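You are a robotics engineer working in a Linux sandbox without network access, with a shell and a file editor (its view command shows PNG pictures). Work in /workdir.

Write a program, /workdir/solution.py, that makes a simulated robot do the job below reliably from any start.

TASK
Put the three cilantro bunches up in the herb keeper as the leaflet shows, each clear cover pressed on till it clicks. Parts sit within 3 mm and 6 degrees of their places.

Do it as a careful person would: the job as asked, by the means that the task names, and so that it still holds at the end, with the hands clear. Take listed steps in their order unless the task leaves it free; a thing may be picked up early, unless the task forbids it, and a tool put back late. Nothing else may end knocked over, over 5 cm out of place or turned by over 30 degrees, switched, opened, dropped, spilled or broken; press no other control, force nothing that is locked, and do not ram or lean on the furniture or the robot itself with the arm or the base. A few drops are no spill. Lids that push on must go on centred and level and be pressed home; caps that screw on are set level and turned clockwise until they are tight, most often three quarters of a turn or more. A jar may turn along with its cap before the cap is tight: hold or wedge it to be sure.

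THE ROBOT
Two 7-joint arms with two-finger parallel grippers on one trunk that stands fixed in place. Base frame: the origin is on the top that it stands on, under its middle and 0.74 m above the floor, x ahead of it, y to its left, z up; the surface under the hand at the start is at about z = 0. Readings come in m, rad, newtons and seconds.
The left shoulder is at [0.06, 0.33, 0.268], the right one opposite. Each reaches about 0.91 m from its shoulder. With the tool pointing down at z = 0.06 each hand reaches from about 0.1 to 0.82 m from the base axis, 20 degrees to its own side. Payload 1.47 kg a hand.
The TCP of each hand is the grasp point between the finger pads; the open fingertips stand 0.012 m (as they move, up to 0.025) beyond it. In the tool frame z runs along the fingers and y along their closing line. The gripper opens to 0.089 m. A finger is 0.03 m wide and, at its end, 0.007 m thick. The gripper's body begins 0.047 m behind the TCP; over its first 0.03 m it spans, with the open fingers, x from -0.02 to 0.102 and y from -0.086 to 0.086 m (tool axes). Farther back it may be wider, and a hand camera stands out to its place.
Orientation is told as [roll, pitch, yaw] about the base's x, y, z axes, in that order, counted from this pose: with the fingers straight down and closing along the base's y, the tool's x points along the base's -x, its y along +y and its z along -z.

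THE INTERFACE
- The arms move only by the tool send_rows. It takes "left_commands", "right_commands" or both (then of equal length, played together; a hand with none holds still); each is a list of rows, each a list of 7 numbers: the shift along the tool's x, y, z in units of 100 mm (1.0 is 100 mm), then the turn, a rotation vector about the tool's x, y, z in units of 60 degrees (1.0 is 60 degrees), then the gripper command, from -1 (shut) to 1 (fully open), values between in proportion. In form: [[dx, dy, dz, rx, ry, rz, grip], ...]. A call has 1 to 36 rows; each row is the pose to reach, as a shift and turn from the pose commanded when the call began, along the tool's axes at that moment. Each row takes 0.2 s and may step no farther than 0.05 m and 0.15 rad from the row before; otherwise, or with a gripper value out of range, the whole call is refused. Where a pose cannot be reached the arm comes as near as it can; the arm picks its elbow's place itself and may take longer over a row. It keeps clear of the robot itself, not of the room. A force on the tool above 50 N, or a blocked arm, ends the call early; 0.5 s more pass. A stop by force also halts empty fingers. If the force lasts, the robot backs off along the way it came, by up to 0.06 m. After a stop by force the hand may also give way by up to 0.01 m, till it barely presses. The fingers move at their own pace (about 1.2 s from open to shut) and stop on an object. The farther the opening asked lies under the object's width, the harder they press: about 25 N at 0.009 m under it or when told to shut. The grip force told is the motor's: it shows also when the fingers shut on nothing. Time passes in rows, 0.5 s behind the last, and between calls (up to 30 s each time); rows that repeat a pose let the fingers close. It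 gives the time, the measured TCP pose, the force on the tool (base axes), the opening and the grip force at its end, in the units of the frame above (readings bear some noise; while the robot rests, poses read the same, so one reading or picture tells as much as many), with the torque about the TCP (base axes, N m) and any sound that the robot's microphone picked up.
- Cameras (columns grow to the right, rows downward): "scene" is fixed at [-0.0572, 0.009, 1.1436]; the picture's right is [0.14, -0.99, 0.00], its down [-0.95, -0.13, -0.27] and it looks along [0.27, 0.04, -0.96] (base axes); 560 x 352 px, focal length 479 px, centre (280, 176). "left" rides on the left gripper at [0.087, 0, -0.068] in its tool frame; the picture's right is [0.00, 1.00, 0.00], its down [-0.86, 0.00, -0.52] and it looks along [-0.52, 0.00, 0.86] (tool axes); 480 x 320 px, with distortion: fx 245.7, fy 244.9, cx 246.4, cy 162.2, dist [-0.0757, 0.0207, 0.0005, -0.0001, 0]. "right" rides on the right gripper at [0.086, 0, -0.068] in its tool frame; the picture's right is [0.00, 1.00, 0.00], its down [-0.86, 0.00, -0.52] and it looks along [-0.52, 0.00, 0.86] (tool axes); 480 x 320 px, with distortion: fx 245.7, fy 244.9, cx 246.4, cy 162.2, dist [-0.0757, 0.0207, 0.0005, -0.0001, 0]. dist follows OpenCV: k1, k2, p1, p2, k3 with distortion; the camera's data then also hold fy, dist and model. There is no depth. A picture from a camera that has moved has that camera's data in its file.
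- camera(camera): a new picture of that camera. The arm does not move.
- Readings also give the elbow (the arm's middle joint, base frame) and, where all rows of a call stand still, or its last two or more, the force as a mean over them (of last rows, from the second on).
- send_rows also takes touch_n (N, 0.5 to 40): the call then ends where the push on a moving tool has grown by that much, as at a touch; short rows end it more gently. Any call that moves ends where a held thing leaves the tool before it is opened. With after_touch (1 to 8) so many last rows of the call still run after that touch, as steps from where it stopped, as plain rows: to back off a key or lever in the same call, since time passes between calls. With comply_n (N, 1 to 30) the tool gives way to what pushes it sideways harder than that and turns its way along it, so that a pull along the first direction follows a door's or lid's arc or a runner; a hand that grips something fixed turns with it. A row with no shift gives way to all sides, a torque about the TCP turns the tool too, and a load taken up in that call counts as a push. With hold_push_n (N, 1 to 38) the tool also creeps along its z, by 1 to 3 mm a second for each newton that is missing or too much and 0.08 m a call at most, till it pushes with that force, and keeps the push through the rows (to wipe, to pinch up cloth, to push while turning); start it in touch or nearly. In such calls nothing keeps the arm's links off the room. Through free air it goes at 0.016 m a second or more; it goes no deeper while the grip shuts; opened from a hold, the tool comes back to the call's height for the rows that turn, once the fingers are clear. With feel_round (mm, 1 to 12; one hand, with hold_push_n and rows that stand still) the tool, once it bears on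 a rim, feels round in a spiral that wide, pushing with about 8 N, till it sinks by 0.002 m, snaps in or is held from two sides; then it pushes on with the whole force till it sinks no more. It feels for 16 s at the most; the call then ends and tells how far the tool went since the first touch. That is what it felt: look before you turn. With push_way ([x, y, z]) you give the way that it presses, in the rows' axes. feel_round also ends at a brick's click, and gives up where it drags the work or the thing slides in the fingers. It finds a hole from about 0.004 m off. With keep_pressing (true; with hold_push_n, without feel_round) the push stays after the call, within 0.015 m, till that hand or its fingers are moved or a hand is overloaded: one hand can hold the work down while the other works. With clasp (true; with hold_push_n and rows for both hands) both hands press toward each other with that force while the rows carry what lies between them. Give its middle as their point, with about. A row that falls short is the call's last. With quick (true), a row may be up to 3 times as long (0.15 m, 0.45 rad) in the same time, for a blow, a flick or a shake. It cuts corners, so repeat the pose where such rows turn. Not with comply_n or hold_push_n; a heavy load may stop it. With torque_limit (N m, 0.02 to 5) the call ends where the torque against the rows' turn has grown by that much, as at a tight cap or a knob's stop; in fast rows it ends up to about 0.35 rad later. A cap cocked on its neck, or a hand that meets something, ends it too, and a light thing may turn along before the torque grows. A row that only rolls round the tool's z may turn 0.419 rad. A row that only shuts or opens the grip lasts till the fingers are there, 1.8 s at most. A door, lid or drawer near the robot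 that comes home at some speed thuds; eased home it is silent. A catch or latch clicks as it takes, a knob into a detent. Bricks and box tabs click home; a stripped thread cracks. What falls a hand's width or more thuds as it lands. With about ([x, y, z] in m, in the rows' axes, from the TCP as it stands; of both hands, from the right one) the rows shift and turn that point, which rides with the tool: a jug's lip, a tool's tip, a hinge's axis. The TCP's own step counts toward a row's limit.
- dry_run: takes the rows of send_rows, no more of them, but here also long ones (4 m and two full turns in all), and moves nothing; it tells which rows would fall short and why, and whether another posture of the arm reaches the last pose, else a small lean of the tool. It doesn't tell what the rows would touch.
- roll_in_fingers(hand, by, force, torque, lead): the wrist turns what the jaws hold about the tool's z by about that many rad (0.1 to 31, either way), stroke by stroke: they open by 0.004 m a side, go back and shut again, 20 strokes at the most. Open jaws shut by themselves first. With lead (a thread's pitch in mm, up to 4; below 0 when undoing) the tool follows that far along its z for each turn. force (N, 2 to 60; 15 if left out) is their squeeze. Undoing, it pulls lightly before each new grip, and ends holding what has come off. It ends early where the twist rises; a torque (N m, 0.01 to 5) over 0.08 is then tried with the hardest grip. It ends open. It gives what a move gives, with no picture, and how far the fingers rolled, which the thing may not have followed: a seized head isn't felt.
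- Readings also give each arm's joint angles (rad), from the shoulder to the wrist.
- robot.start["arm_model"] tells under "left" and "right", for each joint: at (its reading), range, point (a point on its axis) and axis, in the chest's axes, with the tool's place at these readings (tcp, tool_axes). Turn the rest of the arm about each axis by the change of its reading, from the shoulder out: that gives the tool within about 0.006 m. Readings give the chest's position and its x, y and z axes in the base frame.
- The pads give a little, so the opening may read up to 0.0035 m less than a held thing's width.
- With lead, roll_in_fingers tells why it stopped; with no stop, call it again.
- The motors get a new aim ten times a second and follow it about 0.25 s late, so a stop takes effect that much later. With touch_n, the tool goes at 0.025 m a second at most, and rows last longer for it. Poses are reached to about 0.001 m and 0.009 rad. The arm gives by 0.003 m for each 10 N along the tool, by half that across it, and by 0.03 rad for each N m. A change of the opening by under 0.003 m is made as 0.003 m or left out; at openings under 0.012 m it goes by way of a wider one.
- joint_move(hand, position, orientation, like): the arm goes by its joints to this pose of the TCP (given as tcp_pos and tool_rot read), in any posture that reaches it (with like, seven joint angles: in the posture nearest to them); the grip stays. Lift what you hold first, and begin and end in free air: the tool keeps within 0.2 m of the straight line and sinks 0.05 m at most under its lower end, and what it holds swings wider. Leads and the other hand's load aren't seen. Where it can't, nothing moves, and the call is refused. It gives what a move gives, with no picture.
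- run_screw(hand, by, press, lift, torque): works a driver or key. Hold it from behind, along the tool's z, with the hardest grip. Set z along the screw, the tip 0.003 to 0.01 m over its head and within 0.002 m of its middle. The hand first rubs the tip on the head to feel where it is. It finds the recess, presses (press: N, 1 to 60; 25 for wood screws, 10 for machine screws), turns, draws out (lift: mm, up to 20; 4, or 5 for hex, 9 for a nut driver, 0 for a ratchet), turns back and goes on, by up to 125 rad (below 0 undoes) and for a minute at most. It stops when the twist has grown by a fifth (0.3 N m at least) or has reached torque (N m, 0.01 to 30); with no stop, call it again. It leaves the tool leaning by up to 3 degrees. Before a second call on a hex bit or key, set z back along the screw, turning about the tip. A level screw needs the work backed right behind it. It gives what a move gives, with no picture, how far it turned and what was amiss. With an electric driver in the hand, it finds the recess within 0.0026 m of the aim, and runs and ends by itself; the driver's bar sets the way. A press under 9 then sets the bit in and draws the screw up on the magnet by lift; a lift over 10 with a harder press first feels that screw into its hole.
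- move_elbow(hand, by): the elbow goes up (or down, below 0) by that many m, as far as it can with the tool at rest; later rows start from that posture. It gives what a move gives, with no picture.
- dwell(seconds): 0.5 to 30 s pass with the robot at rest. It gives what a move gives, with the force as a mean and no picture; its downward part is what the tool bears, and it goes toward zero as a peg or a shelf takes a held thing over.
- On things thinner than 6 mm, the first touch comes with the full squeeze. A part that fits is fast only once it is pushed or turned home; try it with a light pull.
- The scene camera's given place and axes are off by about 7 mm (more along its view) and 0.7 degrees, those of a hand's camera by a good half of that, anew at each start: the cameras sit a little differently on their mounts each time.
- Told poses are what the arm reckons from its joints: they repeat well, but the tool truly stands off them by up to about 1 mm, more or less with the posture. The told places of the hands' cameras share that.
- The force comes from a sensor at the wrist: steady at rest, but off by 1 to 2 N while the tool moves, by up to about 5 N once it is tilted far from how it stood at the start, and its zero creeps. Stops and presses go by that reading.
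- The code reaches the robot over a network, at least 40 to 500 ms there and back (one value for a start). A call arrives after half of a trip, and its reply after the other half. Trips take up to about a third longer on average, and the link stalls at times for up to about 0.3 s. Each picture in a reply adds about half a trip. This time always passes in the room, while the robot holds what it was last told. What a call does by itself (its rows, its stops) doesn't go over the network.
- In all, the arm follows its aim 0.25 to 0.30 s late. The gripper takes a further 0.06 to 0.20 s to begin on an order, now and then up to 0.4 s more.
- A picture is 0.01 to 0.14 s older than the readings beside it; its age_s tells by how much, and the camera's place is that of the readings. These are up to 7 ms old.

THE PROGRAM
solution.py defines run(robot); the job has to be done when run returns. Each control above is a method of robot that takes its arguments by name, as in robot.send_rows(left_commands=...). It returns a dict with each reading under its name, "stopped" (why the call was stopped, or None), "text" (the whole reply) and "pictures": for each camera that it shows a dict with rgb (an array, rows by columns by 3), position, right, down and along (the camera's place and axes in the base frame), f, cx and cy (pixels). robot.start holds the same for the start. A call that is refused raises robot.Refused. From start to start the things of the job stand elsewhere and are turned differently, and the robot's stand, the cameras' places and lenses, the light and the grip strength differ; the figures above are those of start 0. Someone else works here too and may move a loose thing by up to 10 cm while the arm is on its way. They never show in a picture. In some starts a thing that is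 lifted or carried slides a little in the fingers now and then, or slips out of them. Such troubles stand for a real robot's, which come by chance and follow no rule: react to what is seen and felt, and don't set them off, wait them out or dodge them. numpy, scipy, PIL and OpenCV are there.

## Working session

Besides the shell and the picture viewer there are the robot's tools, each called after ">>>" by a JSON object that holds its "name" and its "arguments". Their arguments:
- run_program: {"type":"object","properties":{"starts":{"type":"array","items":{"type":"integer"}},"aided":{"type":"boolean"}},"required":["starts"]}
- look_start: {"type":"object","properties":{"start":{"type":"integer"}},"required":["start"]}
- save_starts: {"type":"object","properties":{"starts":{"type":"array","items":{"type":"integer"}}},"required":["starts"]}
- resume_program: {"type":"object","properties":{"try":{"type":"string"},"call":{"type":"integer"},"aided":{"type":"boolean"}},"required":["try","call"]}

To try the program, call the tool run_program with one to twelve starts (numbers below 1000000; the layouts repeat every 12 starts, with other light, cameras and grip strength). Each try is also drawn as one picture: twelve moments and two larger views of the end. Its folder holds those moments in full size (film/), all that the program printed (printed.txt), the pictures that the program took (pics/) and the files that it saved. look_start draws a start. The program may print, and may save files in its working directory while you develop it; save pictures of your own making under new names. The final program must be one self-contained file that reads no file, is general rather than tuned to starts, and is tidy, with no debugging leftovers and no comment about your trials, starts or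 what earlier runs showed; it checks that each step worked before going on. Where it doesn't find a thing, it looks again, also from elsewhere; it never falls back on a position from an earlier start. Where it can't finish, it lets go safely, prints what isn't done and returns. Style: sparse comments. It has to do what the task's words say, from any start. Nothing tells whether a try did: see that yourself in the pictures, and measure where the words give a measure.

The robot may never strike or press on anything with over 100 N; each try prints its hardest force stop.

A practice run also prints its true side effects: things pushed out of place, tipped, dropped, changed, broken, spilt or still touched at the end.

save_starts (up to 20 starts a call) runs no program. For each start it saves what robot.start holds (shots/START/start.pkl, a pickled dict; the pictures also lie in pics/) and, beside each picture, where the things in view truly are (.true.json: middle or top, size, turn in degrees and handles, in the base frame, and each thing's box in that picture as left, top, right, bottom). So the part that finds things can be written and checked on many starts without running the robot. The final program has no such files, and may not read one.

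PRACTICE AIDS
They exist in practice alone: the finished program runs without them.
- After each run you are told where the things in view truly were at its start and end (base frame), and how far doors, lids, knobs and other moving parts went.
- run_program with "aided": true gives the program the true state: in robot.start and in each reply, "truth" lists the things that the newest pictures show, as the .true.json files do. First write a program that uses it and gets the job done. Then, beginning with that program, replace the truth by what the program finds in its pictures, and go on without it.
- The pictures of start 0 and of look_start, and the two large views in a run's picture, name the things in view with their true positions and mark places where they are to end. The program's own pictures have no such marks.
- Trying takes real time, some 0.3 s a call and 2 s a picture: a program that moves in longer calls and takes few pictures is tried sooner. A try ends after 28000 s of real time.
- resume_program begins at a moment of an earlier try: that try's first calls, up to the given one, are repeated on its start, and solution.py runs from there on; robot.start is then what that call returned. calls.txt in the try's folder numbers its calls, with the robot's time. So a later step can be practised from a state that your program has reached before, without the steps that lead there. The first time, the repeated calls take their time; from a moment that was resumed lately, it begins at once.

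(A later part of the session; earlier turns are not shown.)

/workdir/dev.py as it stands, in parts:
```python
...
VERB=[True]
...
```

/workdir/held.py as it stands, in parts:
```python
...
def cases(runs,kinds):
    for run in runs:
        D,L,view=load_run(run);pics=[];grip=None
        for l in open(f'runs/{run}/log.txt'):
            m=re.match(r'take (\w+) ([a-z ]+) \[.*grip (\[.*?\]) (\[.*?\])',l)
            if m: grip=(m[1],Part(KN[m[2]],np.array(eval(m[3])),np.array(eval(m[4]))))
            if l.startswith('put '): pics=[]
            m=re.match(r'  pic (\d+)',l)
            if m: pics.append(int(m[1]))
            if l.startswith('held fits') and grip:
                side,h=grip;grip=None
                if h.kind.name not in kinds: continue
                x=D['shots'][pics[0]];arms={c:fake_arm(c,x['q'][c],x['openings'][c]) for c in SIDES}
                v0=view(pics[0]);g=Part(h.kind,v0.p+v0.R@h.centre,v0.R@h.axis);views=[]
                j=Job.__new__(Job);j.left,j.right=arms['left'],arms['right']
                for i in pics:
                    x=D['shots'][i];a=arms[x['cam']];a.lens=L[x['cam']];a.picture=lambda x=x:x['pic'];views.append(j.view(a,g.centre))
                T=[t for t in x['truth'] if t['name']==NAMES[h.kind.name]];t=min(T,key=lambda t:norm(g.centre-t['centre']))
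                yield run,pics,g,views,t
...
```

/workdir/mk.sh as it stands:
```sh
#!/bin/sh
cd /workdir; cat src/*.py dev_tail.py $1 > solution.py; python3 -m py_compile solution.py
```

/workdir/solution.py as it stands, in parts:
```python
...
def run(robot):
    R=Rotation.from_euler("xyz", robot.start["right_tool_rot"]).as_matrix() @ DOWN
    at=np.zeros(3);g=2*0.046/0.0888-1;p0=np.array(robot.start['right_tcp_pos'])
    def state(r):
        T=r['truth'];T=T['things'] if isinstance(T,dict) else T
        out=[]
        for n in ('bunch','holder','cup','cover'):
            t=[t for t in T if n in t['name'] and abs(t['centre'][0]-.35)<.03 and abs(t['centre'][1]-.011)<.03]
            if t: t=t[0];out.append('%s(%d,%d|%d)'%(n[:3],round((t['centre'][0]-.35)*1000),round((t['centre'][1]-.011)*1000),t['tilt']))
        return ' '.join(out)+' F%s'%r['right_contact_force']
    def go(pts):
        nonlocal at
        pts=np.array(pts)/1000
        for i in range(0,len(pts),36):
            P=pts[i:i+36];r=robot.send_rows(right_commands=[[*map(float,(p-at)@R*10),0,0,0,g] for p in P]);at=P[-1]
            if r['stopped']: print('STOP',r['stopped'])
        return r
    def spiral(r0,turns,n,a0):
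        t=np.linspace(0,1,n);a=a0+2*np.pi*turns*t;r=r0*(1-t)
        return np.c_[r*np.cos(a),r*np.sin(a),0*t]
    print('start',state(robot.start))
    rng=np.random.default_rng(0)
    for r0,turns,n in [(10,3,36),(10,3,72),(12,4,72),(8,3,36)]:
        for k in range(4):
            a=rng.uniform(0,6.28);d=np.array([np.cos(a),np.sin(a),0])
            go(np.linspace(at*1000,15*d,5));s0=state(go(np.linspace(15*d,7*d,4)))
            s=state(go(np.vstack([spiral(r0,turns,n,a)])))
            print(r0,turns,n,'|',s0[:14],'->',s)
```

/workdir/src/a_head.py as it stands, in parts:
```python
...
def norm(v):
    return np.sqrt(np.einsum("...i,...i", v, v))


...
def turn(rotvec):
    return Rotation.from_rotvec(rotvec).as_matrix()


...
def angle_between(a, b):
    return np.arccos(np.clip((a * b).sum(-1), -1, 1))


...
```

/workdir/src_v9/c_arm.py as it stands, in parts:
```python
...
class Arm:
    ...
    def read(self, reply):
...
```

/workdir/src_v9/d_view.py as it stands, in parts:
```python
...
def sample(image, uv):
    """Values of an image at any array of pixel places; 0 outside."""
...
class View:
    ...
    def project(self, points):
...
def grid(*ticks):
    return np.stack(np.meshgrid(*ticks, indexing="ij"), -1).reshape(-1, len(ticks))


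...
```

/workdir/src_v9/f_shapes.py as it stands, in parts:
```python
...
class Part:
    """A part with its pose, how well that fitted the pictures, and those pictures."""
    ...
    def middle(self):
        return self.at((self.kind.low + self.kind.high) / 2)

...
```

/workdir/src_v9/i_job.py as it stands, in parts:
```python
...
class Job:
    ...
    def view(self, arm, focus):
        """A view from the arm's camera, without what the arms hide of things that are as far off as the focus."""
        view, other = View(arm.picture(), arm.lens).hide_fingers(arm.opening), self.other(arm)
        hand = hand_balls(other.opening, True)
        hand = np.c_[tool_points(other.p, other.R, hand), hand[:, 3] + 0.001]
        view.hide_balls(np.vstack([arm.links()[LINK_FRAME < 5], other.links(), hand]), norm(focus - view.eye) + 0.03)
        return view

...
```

```bash
cd /workdir; python3 - <<'EOF'
s=open('solution.py').read()
i=s.index("    for r0,turns,n in")
s=s[:i]+'''    for r0,turns,n in [(7,3,36),(9,3,36),(9,2,36),(11,3,36)]:
        for k in range(8):
            a=rng.uniform(0,6.28);d=np.array([np.cos(a),np.sin(a),0]);b=k*np.pi/4;e=1.8*np.array([np.cos(b),np.sin(b),0])
            s0=state(go(np.vstack([np.linspace(at*1000,15*d,5),np.linspace(15*d,7*d,4)])))
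            r=go(np.vstack([spiral(r0,turns,n,a)])+e);T=r['truth'];T=T['things'] if isinstance(T,dict) else T
            print(r0,turns,n,'e',e[:2].round(0),'|',s0[:12],'->',state(r)[:36],[t['yaw'] for t in T if 'bunch' in t['name'] and t['centre'][1]>-.02])
'''
open('solution.py','w').write(s)
EOF
```

```text
(no output)
```

>>> {"name": "resume_program", "arguments": {"try": "035_start250", "call": 459, "aided": true}}

```text
start 250: the program ran to its end; ended at 1230 s after 64 calls; force stops 0; side effects: keeper cover1 is still touched; picture: runs/037_start250/film.png
truly, at the start (base frame, m): keeper cup middle [0.155, 0.063, 0.026], turned 74.0 degrees; stem holder middle [0.414, 0.121, 0.028], turned 124.0 degrees; cilantro bunch middle [0.292, -0.289, 0.03], turned -90.0 degrees; keeper cup middle [0.285, 0.227, 0.039], turned 155.0 degrees; stem holder middle [0.291, 0.121, 0.028], turned -115.0 degrees; cilantro bunch middle [0.292, -0.364, 0.03], turned -90.0 degrees; keeper cup middle [0.269, 0.395, 0.026], turned 12.0 degrees; stem holder middle [0.404, 0.324, 0.028], turned 18.0 degrees; cilantro bunch middle [0.292, -0.439, 0.03], turned -90.0 degrees; clear cover middle [0.465, -0.233, 0.038], turned -177.0 degrees; clear cover middle [0.478, -0.391, 0.038], turned -139.0 degrees; clear cover middle [0.47, -0.478, 0.038], turned 48.0 degrees; herb keeper base middle [0.35, -0.074, 0.016], turned -90.0 degrees; cup board middle [0.311, 0.216, 0.005], turned -89.0 degrees; herb keeper leaflet middle [0.611, 0.083, 0.133], turned -100.0 degrees
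truly, at the end (base frame, m): keeper cup middle [0.351, 0.011, 0.043], turned 104.0 degrees; stem holder middle [0.35, -0.159, 0.064], turned 117.0 degrees; cilantro bunch middle [0.352, -0.073, 0.09], turned 53.0 degrees; keeper cup middle [0.35, -0.159, 0.043], turned 155.0 degrees; stem holder middle [0.351, 0.011, 0.064], turned -151.0 degrees; cilantro bunch middle [0.35, 0.013, 0.09], turned -1.0 degrees; keeper cup middle [0.35, -0.075, 0.043], turned -165.0 degrees; stem holder middle [0.351, -0.075, 0.064], turned 16.0 degrees; cilantro bunch middle [0.351, -0.155, 0.09], turned 57.0 degrees; clear cover middle [0.46, -0.233, 0.037], turned 180.0 degrees; clear cover middle [0.352, 0.009, 0.163], turned 151.0 degrees; clear cover middle [0.473, -0.473, 0.037], turned 58.0 degrees; herb keeper base middle [0.35, -0.074, 0.016], turned -90.0 degrees; cup board middle [0.311, 0.216, 0.005], turned -89.0 degrees; herb keeper leaflet middle [0.611, 0.083, 0.133], turned -100.0 degrees; herb board middle [0.345, -0.364, 0.011], turned -90.0 degrees
[25.0]
7 3 36 e [1. 1.] | bun(1,4|7) h -> bun(1,-1|1) hol(1,-1|0) cup(1,0|0) c [25.0]
7 3 36 e [0. 2.] | bun(4,1|7) h -> bun(-1,0|2) hol(0,0|0) cup(1,0|0) co [25.0]
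7 3 36 e [-1.  1.] | bun(4,1|6) h -> bun(0,-1|1) hol(0,0|0) cup(1,0|0) co [25.0]
7 3 36 e [-2.  0.] | bun(2,-4|7)  -> bun(0,0|0) hol(0,0|0) cup(1,0|0) cov [22.0]
7 3 36 e [-1. -1.] | bun(4,-2|7)  -> bun(-1,1|0) hol(0,0|0) cup(1,0|0) co [23.0]
7 3 36 e [-0. -2.] | bun(-3,-2|7) -> bun(1,1|2) hol(1,0|0) cup(1,0|0) cov [23.0]
7 3 36 e [ 1. -1.] | bun(0,-4|7)  -> bun(2,1|0) hol(1,0|0) cup(1,0|0) cov [23.0]
9 3 36 e [2. 0.] | bun(-4,-1|7) -> bun(0,0|0) hol(1,0|0) cup(1,0|0) cov [22.0]
9 3 36 e [1. 1.] | bun(4,-2|6)  -> bun(0,-1|1) hol(0,0|0) cup(1,0|0) co [23.0]
9 3 36 e [0. 2.] | bun(2,-4|7)  -> bun(0,-1|1) hol(0,0|0) cup(1,0|0) co [23.0]
9 3 36 e [-1.  1.] | bun(4,0|7) h -> bun(0,-2|0) hol(0,0|0) cup(1,0|0) co [22.0]
9 3 36 e [-2.  0.] | bun(3,-4|7)  -> bun(1,-1|1) hol(0,0|0) cup(1,0|0) co [22.0]
9 3 36 e [-1. -1.] | bun(4,1|7) h -> bun(2,-1|0) hol(0,-1|0) cup(1,0|0) c [21.0]
9 3 36 e [-0. -2.] | bun(0,-4|6)  -> bun(1,2|0) hol(1,0|0) cup(1,0|0) cov [20.0]
9 3 36 e [ 1. -1.] | bun(2,4|7) h -> bun(0,-1|0) hol(1,-1|0) cup(1,0|0) c [19.0]
9 2 36 e [2. 0.] | bun(3,-3|7)  -> bun(-1,0|0) hol(1,1|0) cup(1,0|0) co [19.0]
9 2 36 e [1. 1.] | bun(-4,-1|7) -> bun(2,0|0) hol(1,0|0) cup(1,0|0) cov [15.0]
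9 2 36 e [0. 2.] | bun(-1,4|7)  -> bun(2,-2|0) hol(1,-1|0) cup(1,0|0) c [16.0]
9 2 36 e [-1.  1.] | bun(-4,1|7)  -> bun(2,-1|0) hol(0,-1|0) cup(1,0|0) c [16.0]
9 2 36 e [-2.  0.] | bun(4,1|7) h -> bun(1,-2|0) hol(0,0|0) cup(1,0|0) co [15.0]
9 2 36 e [-1. -1.] | bun(3,3|7) h -> bun(1,-1|1) hol(0,0|0) cup(1,0|0) co [15.0]
9 2 36 e [-0. -2.] | bun(-2,-3|7) -> bun(2,1|0) hol(1,0|0) cup(1,0|0) cov [14.0]
9 2 36 e [ 1. -1.] | bun(-2,-4|7) -> bun(1,1|0) hol(1,0|0) cup(1,0|0) cov [14.0]
11 3 36 e [2. 0.] | bun(-2,-3|7) -> bun(-1,-1|0) hol(0,0|0) cup(1,0|0) c [13.0]
11 3 36 e [1. 1.] | bun(-3,3|7)  -> bun(0,-1|0) hol(1,0|0) cup(1,0|0) co [11.0]
11 3 36 e [0. 2.] | bun(4,0|6) h -> bun(1,-2|0) hol(1,0|0) cup(1,0|0) co [9.0]
11 3 36 e [-1.  1.] | bun(5,0|6) h -> bun(2,-1|0) hol(0,0|0) cup(1,0|0) co [7.0]
11 3 36 e [-2.  0.] | bun(-1,-4|7) -> bun(1,-1|1) hol(0,-1|0) cup(1,0|0) c [5.0]
11 3 36 e [-1. -1.] | bun(-2,-4|7) -> bun(1,0|1) hol(0,-1|0) cup(1,0|0) co [1.0]
11 3 36 e [-0. -2.] | bun(-1,-4|7) -> bun(1,0|0) hol(0,-1|0) cup(1,0|0) co [-2.0]
11 3 36 e [ 1. -1.] | bun(-3,3|7)  -> bun(0,2|0) hol(1,0|0) cup(1,0|0) cov [-1.0]
```

```bash
cd /workdir; ./mk.sh; cat > t3.py <<'EOF'
exec(open('held.py').read().replace("l.startswith('held fits')","l.startswith('stems')"))
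VERB[0]=False
def hb(guess,p,R,view,chan,span):
    angle, slide, aside = grid(np.radians(np.arange(-span, span+1, 2)), np.arange(-7, 8) * 0.002, np.arange(-3, 4) * 0.002).T
    pinched = (p - guess.centre) @ guess.axis
    axes = turn(angle[:, None] * R[:, 1]) @ guess.axis
    across = np.cross(axes, R[:, 1])
    centres = guess.at(pinched) + (slide - pinched)[:, None] * axes + aside[:, None] * across
    heights = np.arange(BUNCH.low + 0.001, 0.03, 0.002)
    stems = centres[:, None] + heights[:, None] * axes[:, None]
    colour, evidence, shown = cv2.blur(getattr(view,chan), (3, 3)), -0.3, heights + slide[:, None] < 0.018
    for offset, weight in ((-0.009, -0.5), (-0.003, 0.5), (0.003, 0.5), (0.009, -0.5)):
        uv = view.project(stems + offset * across[:, None])
        evidence, shown = evidence + weight * sample(colour, uv), shown * sample(view.open, uv)
    score = (evidence * shown).sum(1) - 0.5 * (np.minimum((angle / 0.4) ** 2,3) + (slide / 0.012) ** 2 + (aside / 0.005) ** 2)
    weights = np.exp((score - score.max()) / 0.15)
    return Part(BUNCH, weights @ centres / weights.sum(), weights @ axes),score.max()
rows=[]
for run,pics,g,views,t in cases([d[5:] for d in sorted(sum([glob.glob('runs/%s_start*'%r) for r in sys.argv[1:]],[]))],['bunch']):
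    if len(views)<2: continue
    r=[]
    for chan,span in (('green',40),('leafy',90)):
        s,sc=hb(g,views[0].p,views[0].R,views[1],chan,span);e=(s.middle()-t['centre'])*1000
        r+=[sc,norm(e[:2]),e[2],np.degrees(angle_between(s.axis,Z))-t['tilt']]
    rows.append(r)
    if r[4]<7 or max(abs(np.array(r[5:])))>3.5 or max(abs(np.array(r[1:4])))>4: print(run,pics,t['tilt'],np.round(r,1))
rows=np.array(rows);print(len(rows),np.median(np.abs(rows),0).round(2),np.percentile(np.abs(rows),90,0).round(2))
EOF
(timeout 500 python3 t3.py 032 033 > o1.txt 2>&1 &); timeout 500 python3 t3.py 034 035; sleep 4; cat o1.txt
```

```text
034_start241 [70, 71] 1 [8.8 1.4 0.3 0.9 6.9 1.4 0.7 0.8]
034_start244 [76, 77] 0 [ 7.3  0.5 -0.8  0.6  6.   1.8  1.2  0.6]
034_start245 [90, 91] 1 [ 9.2  1.5 -0.5 -0.9  4.3  1.   1.7 -0.6]
035_start249 [70, 71] 63 [ -3.1  23.3  20.5 -57.1  -0.4   4.5  -2.2   6.9]
035_start249 [86, 87] 1 [ 6.9  0.8  0.5 -0.1  6.5  0.9  0.8 -0.4]
035_start251 [104, 105] 0 [10.9  3.6  0.3  2.1 10.   3.6  0.3  2.1]
035_start253 [79, 80] 1 [ 7.5  0.5  0.4 -0.3  6.7  1.3  0.7 -0.7]
035_start255 [64, 65] 1 [13.4  0.7 -9.9  1.1  9.7  0.4 -0.6  1.1]
50 [10.96  1.33  0.44  0.9   9.57  1.31  0.69  0.89] [11.89  3.12  1.44  2.06 10.91  2.31  1.29  1.79]
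032_start204 [61, 62] 2 [ 7.8  1.8 -0.7 -1.6  6.8  2.  -0.  -1.8]
032_start217 [61, 62] 14 [ 2.3  5.2  1.4 -4.2  3.   9.6  4.1 -9.2]
032_start217 [77, 78] 1 [8.4 1.2 0.  0.6 6.8 1.5 0.4 0.8]
032_start221 [95, 96] 2 [12.   0.6  0.3  0.7  6.7  0.4  1.8  0.2]
032_start222 [110, 111] 14 [  5.8  10.    0.8  -9.5   4.7  13.7   1.4 -12.3]
033_start233 [90, 91] 3 [11.6  1.2 -0.1 -0.8  6.5  1.   1.7 -1.3]
51 [10.88  1.37  0.78  0.82  9.41  1.38  0.68  0.84] [12.39  2.24  1.51  1.79 10.84  2.13  1.57  1.76]
```

```bash
cd /workdir; python3 - <<'EOF'
s=open('t3.py').read()
s=s.replace("getattr(view,chan)","(view.green-view.emerald if chan=='ge' else view.leafy)").replace("(('green',40),('leafy',90))","(('leafy',90),('ge',90))")
s=s.replace("    weights = np.exp","""    uv=view.project(centres[:, None] + np.linspace(.035,.065,6)[:, None] * axes[:, None])
    score+=((sample(colour,uv)-.5)*sample(view.open,uv)).sum(1)
    weights = np.exp""")
open('t3.py','w').write(s)
EOF
(timeout 500 python3 t3.py 032 033 > o1.txt 2>&1 &); timeout 500 python3 t3.py 034 035; sleep 4; cat o1.txt
```

```text
035_start249 [70, 71] 63 [ 2.6  4.3 -2.1  6.5  3.   4.5 -2.1  6.1]
035_start251 [104, 105] 0 [13.   3.6  0.1  2.1 13.6  3.6  0.1  2.1]
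035_start255 [64, 65] 1 [12.1  0.5 -2.8  1.1 13.5  0.5 -3.6  1.1]
50 [12.19  1.31  0.75  0.9  13.15  1.18  0.77  0.92] [13.78  2.29  1.77  1.83 14.47  2.47  2.02  1.78]
032_start217 [61, 62] 14 [ 6.   4.7  3.7 -3.8  7.5  5.   2.5 -4.2]
032_start222 [110, 111] 14 [ 6.4  5.6 -1.9 -4.   7.4  5.7 -2.4 -4.1]
51 [11.68  1.35  1.07  0.87 12.63  1.34  0.98  0.84] [13.77  2.13  2.38  1.82 14.56  2.09  2.57  1.81]
```

```bash
cd /workdir; ls; wc -l src/*; cat mk.sh; cat src/c_arm*
```

```text
__pycache__
cposes.pkl
dev.py
dev_tail.py
dev_world.py
e1.py
e2.py
e3.py
e4.py
e5.py
e6.py
e7.py
e8.py
ed.py
exp1.py
fin.py
fin_truth.py
final.py
held.py
js.pkl
k0.py
kin0.py
kin1.py
lg.sh
lib0.py
log.txt
mk.sh
mont.py
o1.txt
o2.txt
o3.txt
o4.txt
ov.py
p.py
p1.py
p2.py
p3.py
parts0.pkl
parts1.pkl
parts2.pkl
parts5.pkl
parts7.pkl
parts8.pkl
pics
poses.pkl
prof.py
rect.py
runs
shots
sim.py
solution.py
src
src_v1
src_v3
src_v4
src_v5
src_v6
src_v7
src_v8
src_v9
st.sh
standing.pkl
start0
t.py
t1.py
t10.py
t11.py
t12.py
t2.py
t3.py
t4.py
t5.py
t6.py
t7.py
t8.py
t9.py
trace.py
v
x1.py
x2.py
    82 src/a_head.py
   288 src/b_kin.py
   116 src/c_arm.py
   266 src/d_view.py
   162 src/e_keeper.py
   351 src/f_shapes.py
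   234 src/g_plan.py
   132 src/h_scene.py
   532 src/i_job.py
  2163 total
#!/bin/sh
cd /workdir; cat src/*.py dev_tail.py $1 > solution.py; python3 -m py_compile solution.py
# ---------------------------------------------------------------- moving an arm

class Arm:
    def __init__(self, robot, side):
        self.robot, self.side, self.outward = robot, side, 1 if side == "left" else -1
        self.grip, self.snags = None, []
        self.read(robot.start)
        self.aim = (self.p, self.R)
        self.asked = self.opening
        self.lens = Lens(robot.start["pictures"][side], self.p, self.R)

    def read(self, reply):
        self.reply = reply
        self.p = np.array(reply[self.side + "_tcp_pos"])
        self.R = Rotation.from_euler("xyz", reply[self.side + "_tool_rot"]).as_matrix() @ DOWN
        self.q = np.array(reply[self.side + "_joint angles"])
        self.opening = reply[self.side + "_opening"]
        self.force = np.array(reply[self.side + "_contact_force"])
        self.squeeze = reply[self.side + "_grasp_force"]
        if self.grip and self.opening < self.asked + 0.001:
            lost, self.grip, self.aim = self.grip.part(self.p, self.R), None, (self.p, self.R)
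            raise Trouble(f"the {lost.kind.name} slipped out of the fingers", lost.centre)
        return reply

    def balls(self, fine=False):
        return np.vstack([hand_balls(self.opening, fine)] + ([self.grip.load()] if self.grip else []))

    def picture(self):
        return self.robot.camera(camera=self.side)["pictures"][self.side]

    def links(self, q=None):
        return np.c_[link_points(self.side, *link_frames(self.side, self.q if q is None else q)), LINK_BALLS[:, 3]]

    def body(self, q=None):
        """The arm with what it holds as an obstacle, as it stands or in the given posture."""
        links, hand = self.links(q), self.balls()
        centres = tool_points(*tool_pose(self.side, self.q if q is None else q), hand)
        return Balls(np.vstack([links[:, :3], centres]), np.r_[links[:, 3], hand[:, 3]] + 0.01)

    def send(self, rows, **options):
        grip = float(np.clip(2 * self.asked / FULL_OPENING - 1, -1, 1))
        rows = [[*map(float, row), grip] for row in rows]
        try:
            return self.read(self.robot.send_rows(**{self.side + "_commands": rows}, **options))
        except self.robot.Refused as refusal:
            raise Trouble(f"a move was refused: {refusal}") from refusal

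    def move(self, p, R=None, step=0.03, **options):
        """A straight move of the tool; returns why it stopped, if it did."""
        p0, R0 = self.aim
        R = R0 if R is None else R
        shift, spin = (p - p0) @ R0, rotvec(R0.T @ R)
        count = int(np.clip(np.ceil(max(norm(shift) / step, norm(spin) / 0.1)), 1, 36))
        row = np.r_[shift * 10, spin * 3 / np.pi]
        stopped = self.send([row * k / count for k in range(1, count + 1)], **options)["stopped"]
        self.aim = (self.p, self.R) if stopped or set(options) - {"touch_n"} else (p, R)
        return stopped

    def creep(self, p, R=None):
        """Goes slowly to p, or till something is felt; returns how far above p the tool ends."""
        for stop in np.linspace(self.aim[0], p, int(norm(p - self.aim[0]) / 0.05) + 2)[1:]:
            if self.move(stop, R, step=0.0015, touch_n=3.5):
                break
        return self.p[2] - p[2]

    def push_down(self, force, rows=10, **options):
        """Presses straight down; returns whether that made a click."""
        reply = self.send(np.zeros((rows, 6)), hold_push_n=force, push_way=(-Z @ self.R).tolist(), **options)
        self.aim = (self.p, self.R)
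        log("push", force, options, self.p, self.force, reply["text"])
        return "snap" in reply["text"] or "click" in reply["text"]

    def set_opening(self, opening):
        self.asked = float(np.clip(opening, 0, FULL_OPENING))
        self.send([np.zeros(6)])

    def shut_on(self, grip):
        """Closes the fingers on a part; if it isn't between them, opens them again and returns False."""
        opening, kind = self.asked, grip.held.kind
        self.set_opening(grip.width + 0.006)
        self.set_opening(grip.width - kind.pinch)
        log("shut", self.opening, self.squeeze, self.force)
        if not self.asked + 0.0012 < self.opening < grip.width + 0.004:
            self.set_opening(opening)
            return False
        self.grip = grip
        return True

    def let_go(self, put):
        """Opens the fingers and draws them back."""
        self.grip = None
        self.set_opening(put.opening)
        self.move(self.p + put.end - put.p, step=0.015)

    def joint_step(self, q):
        p, R = tool_pose(self.side, q)
        self.read(self.robot.joint_move(hand=self.side, position=p.tolist(), orientation=roll_pitch_yaw(R @ DOWN.T),
                                        like=q.tolist()))
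        self.aim = (self.p, self.R) if self.reply["stopped"] else (p, R)
        if self.reply["stopped"]:
            raise Trouble("the arm was stopped on its way: " + self.reply["stopped"], self.p)

    def joint_line(self, q, depth=0):
        """Goes straight in joint space, in pieces that are short enough for joint_move; False if it ends elsewhere."""
        way = tool_pose(self.side, np.linspace(self.q, q, 15))[0]
        bow = norm(np.cross(way - way[0], unit(way[-1] - way[0]))).max()
        stray = max(bow, norm(way - (way[0] + way[-1]) / 2).max() - norm(way[-1] - way[0]) / 2)
        short = np.abs(q - self.q).max() < 1.6 and stray < 0.12 and way[:, 2].min() > way[[0, -1], 2].min() - 0.03
        if short or depth >= 4:
            with suppress(self.robot.Refused):
                self.joint_step(q)
                return np.abs(self.q - q).max() < 0.3
            log("refused", depth, self.q, q)
        return depth < 4 and self.joint_line((self.q + q) / 2, depth + 1) and self.joint_line(q, depth + 1)
```

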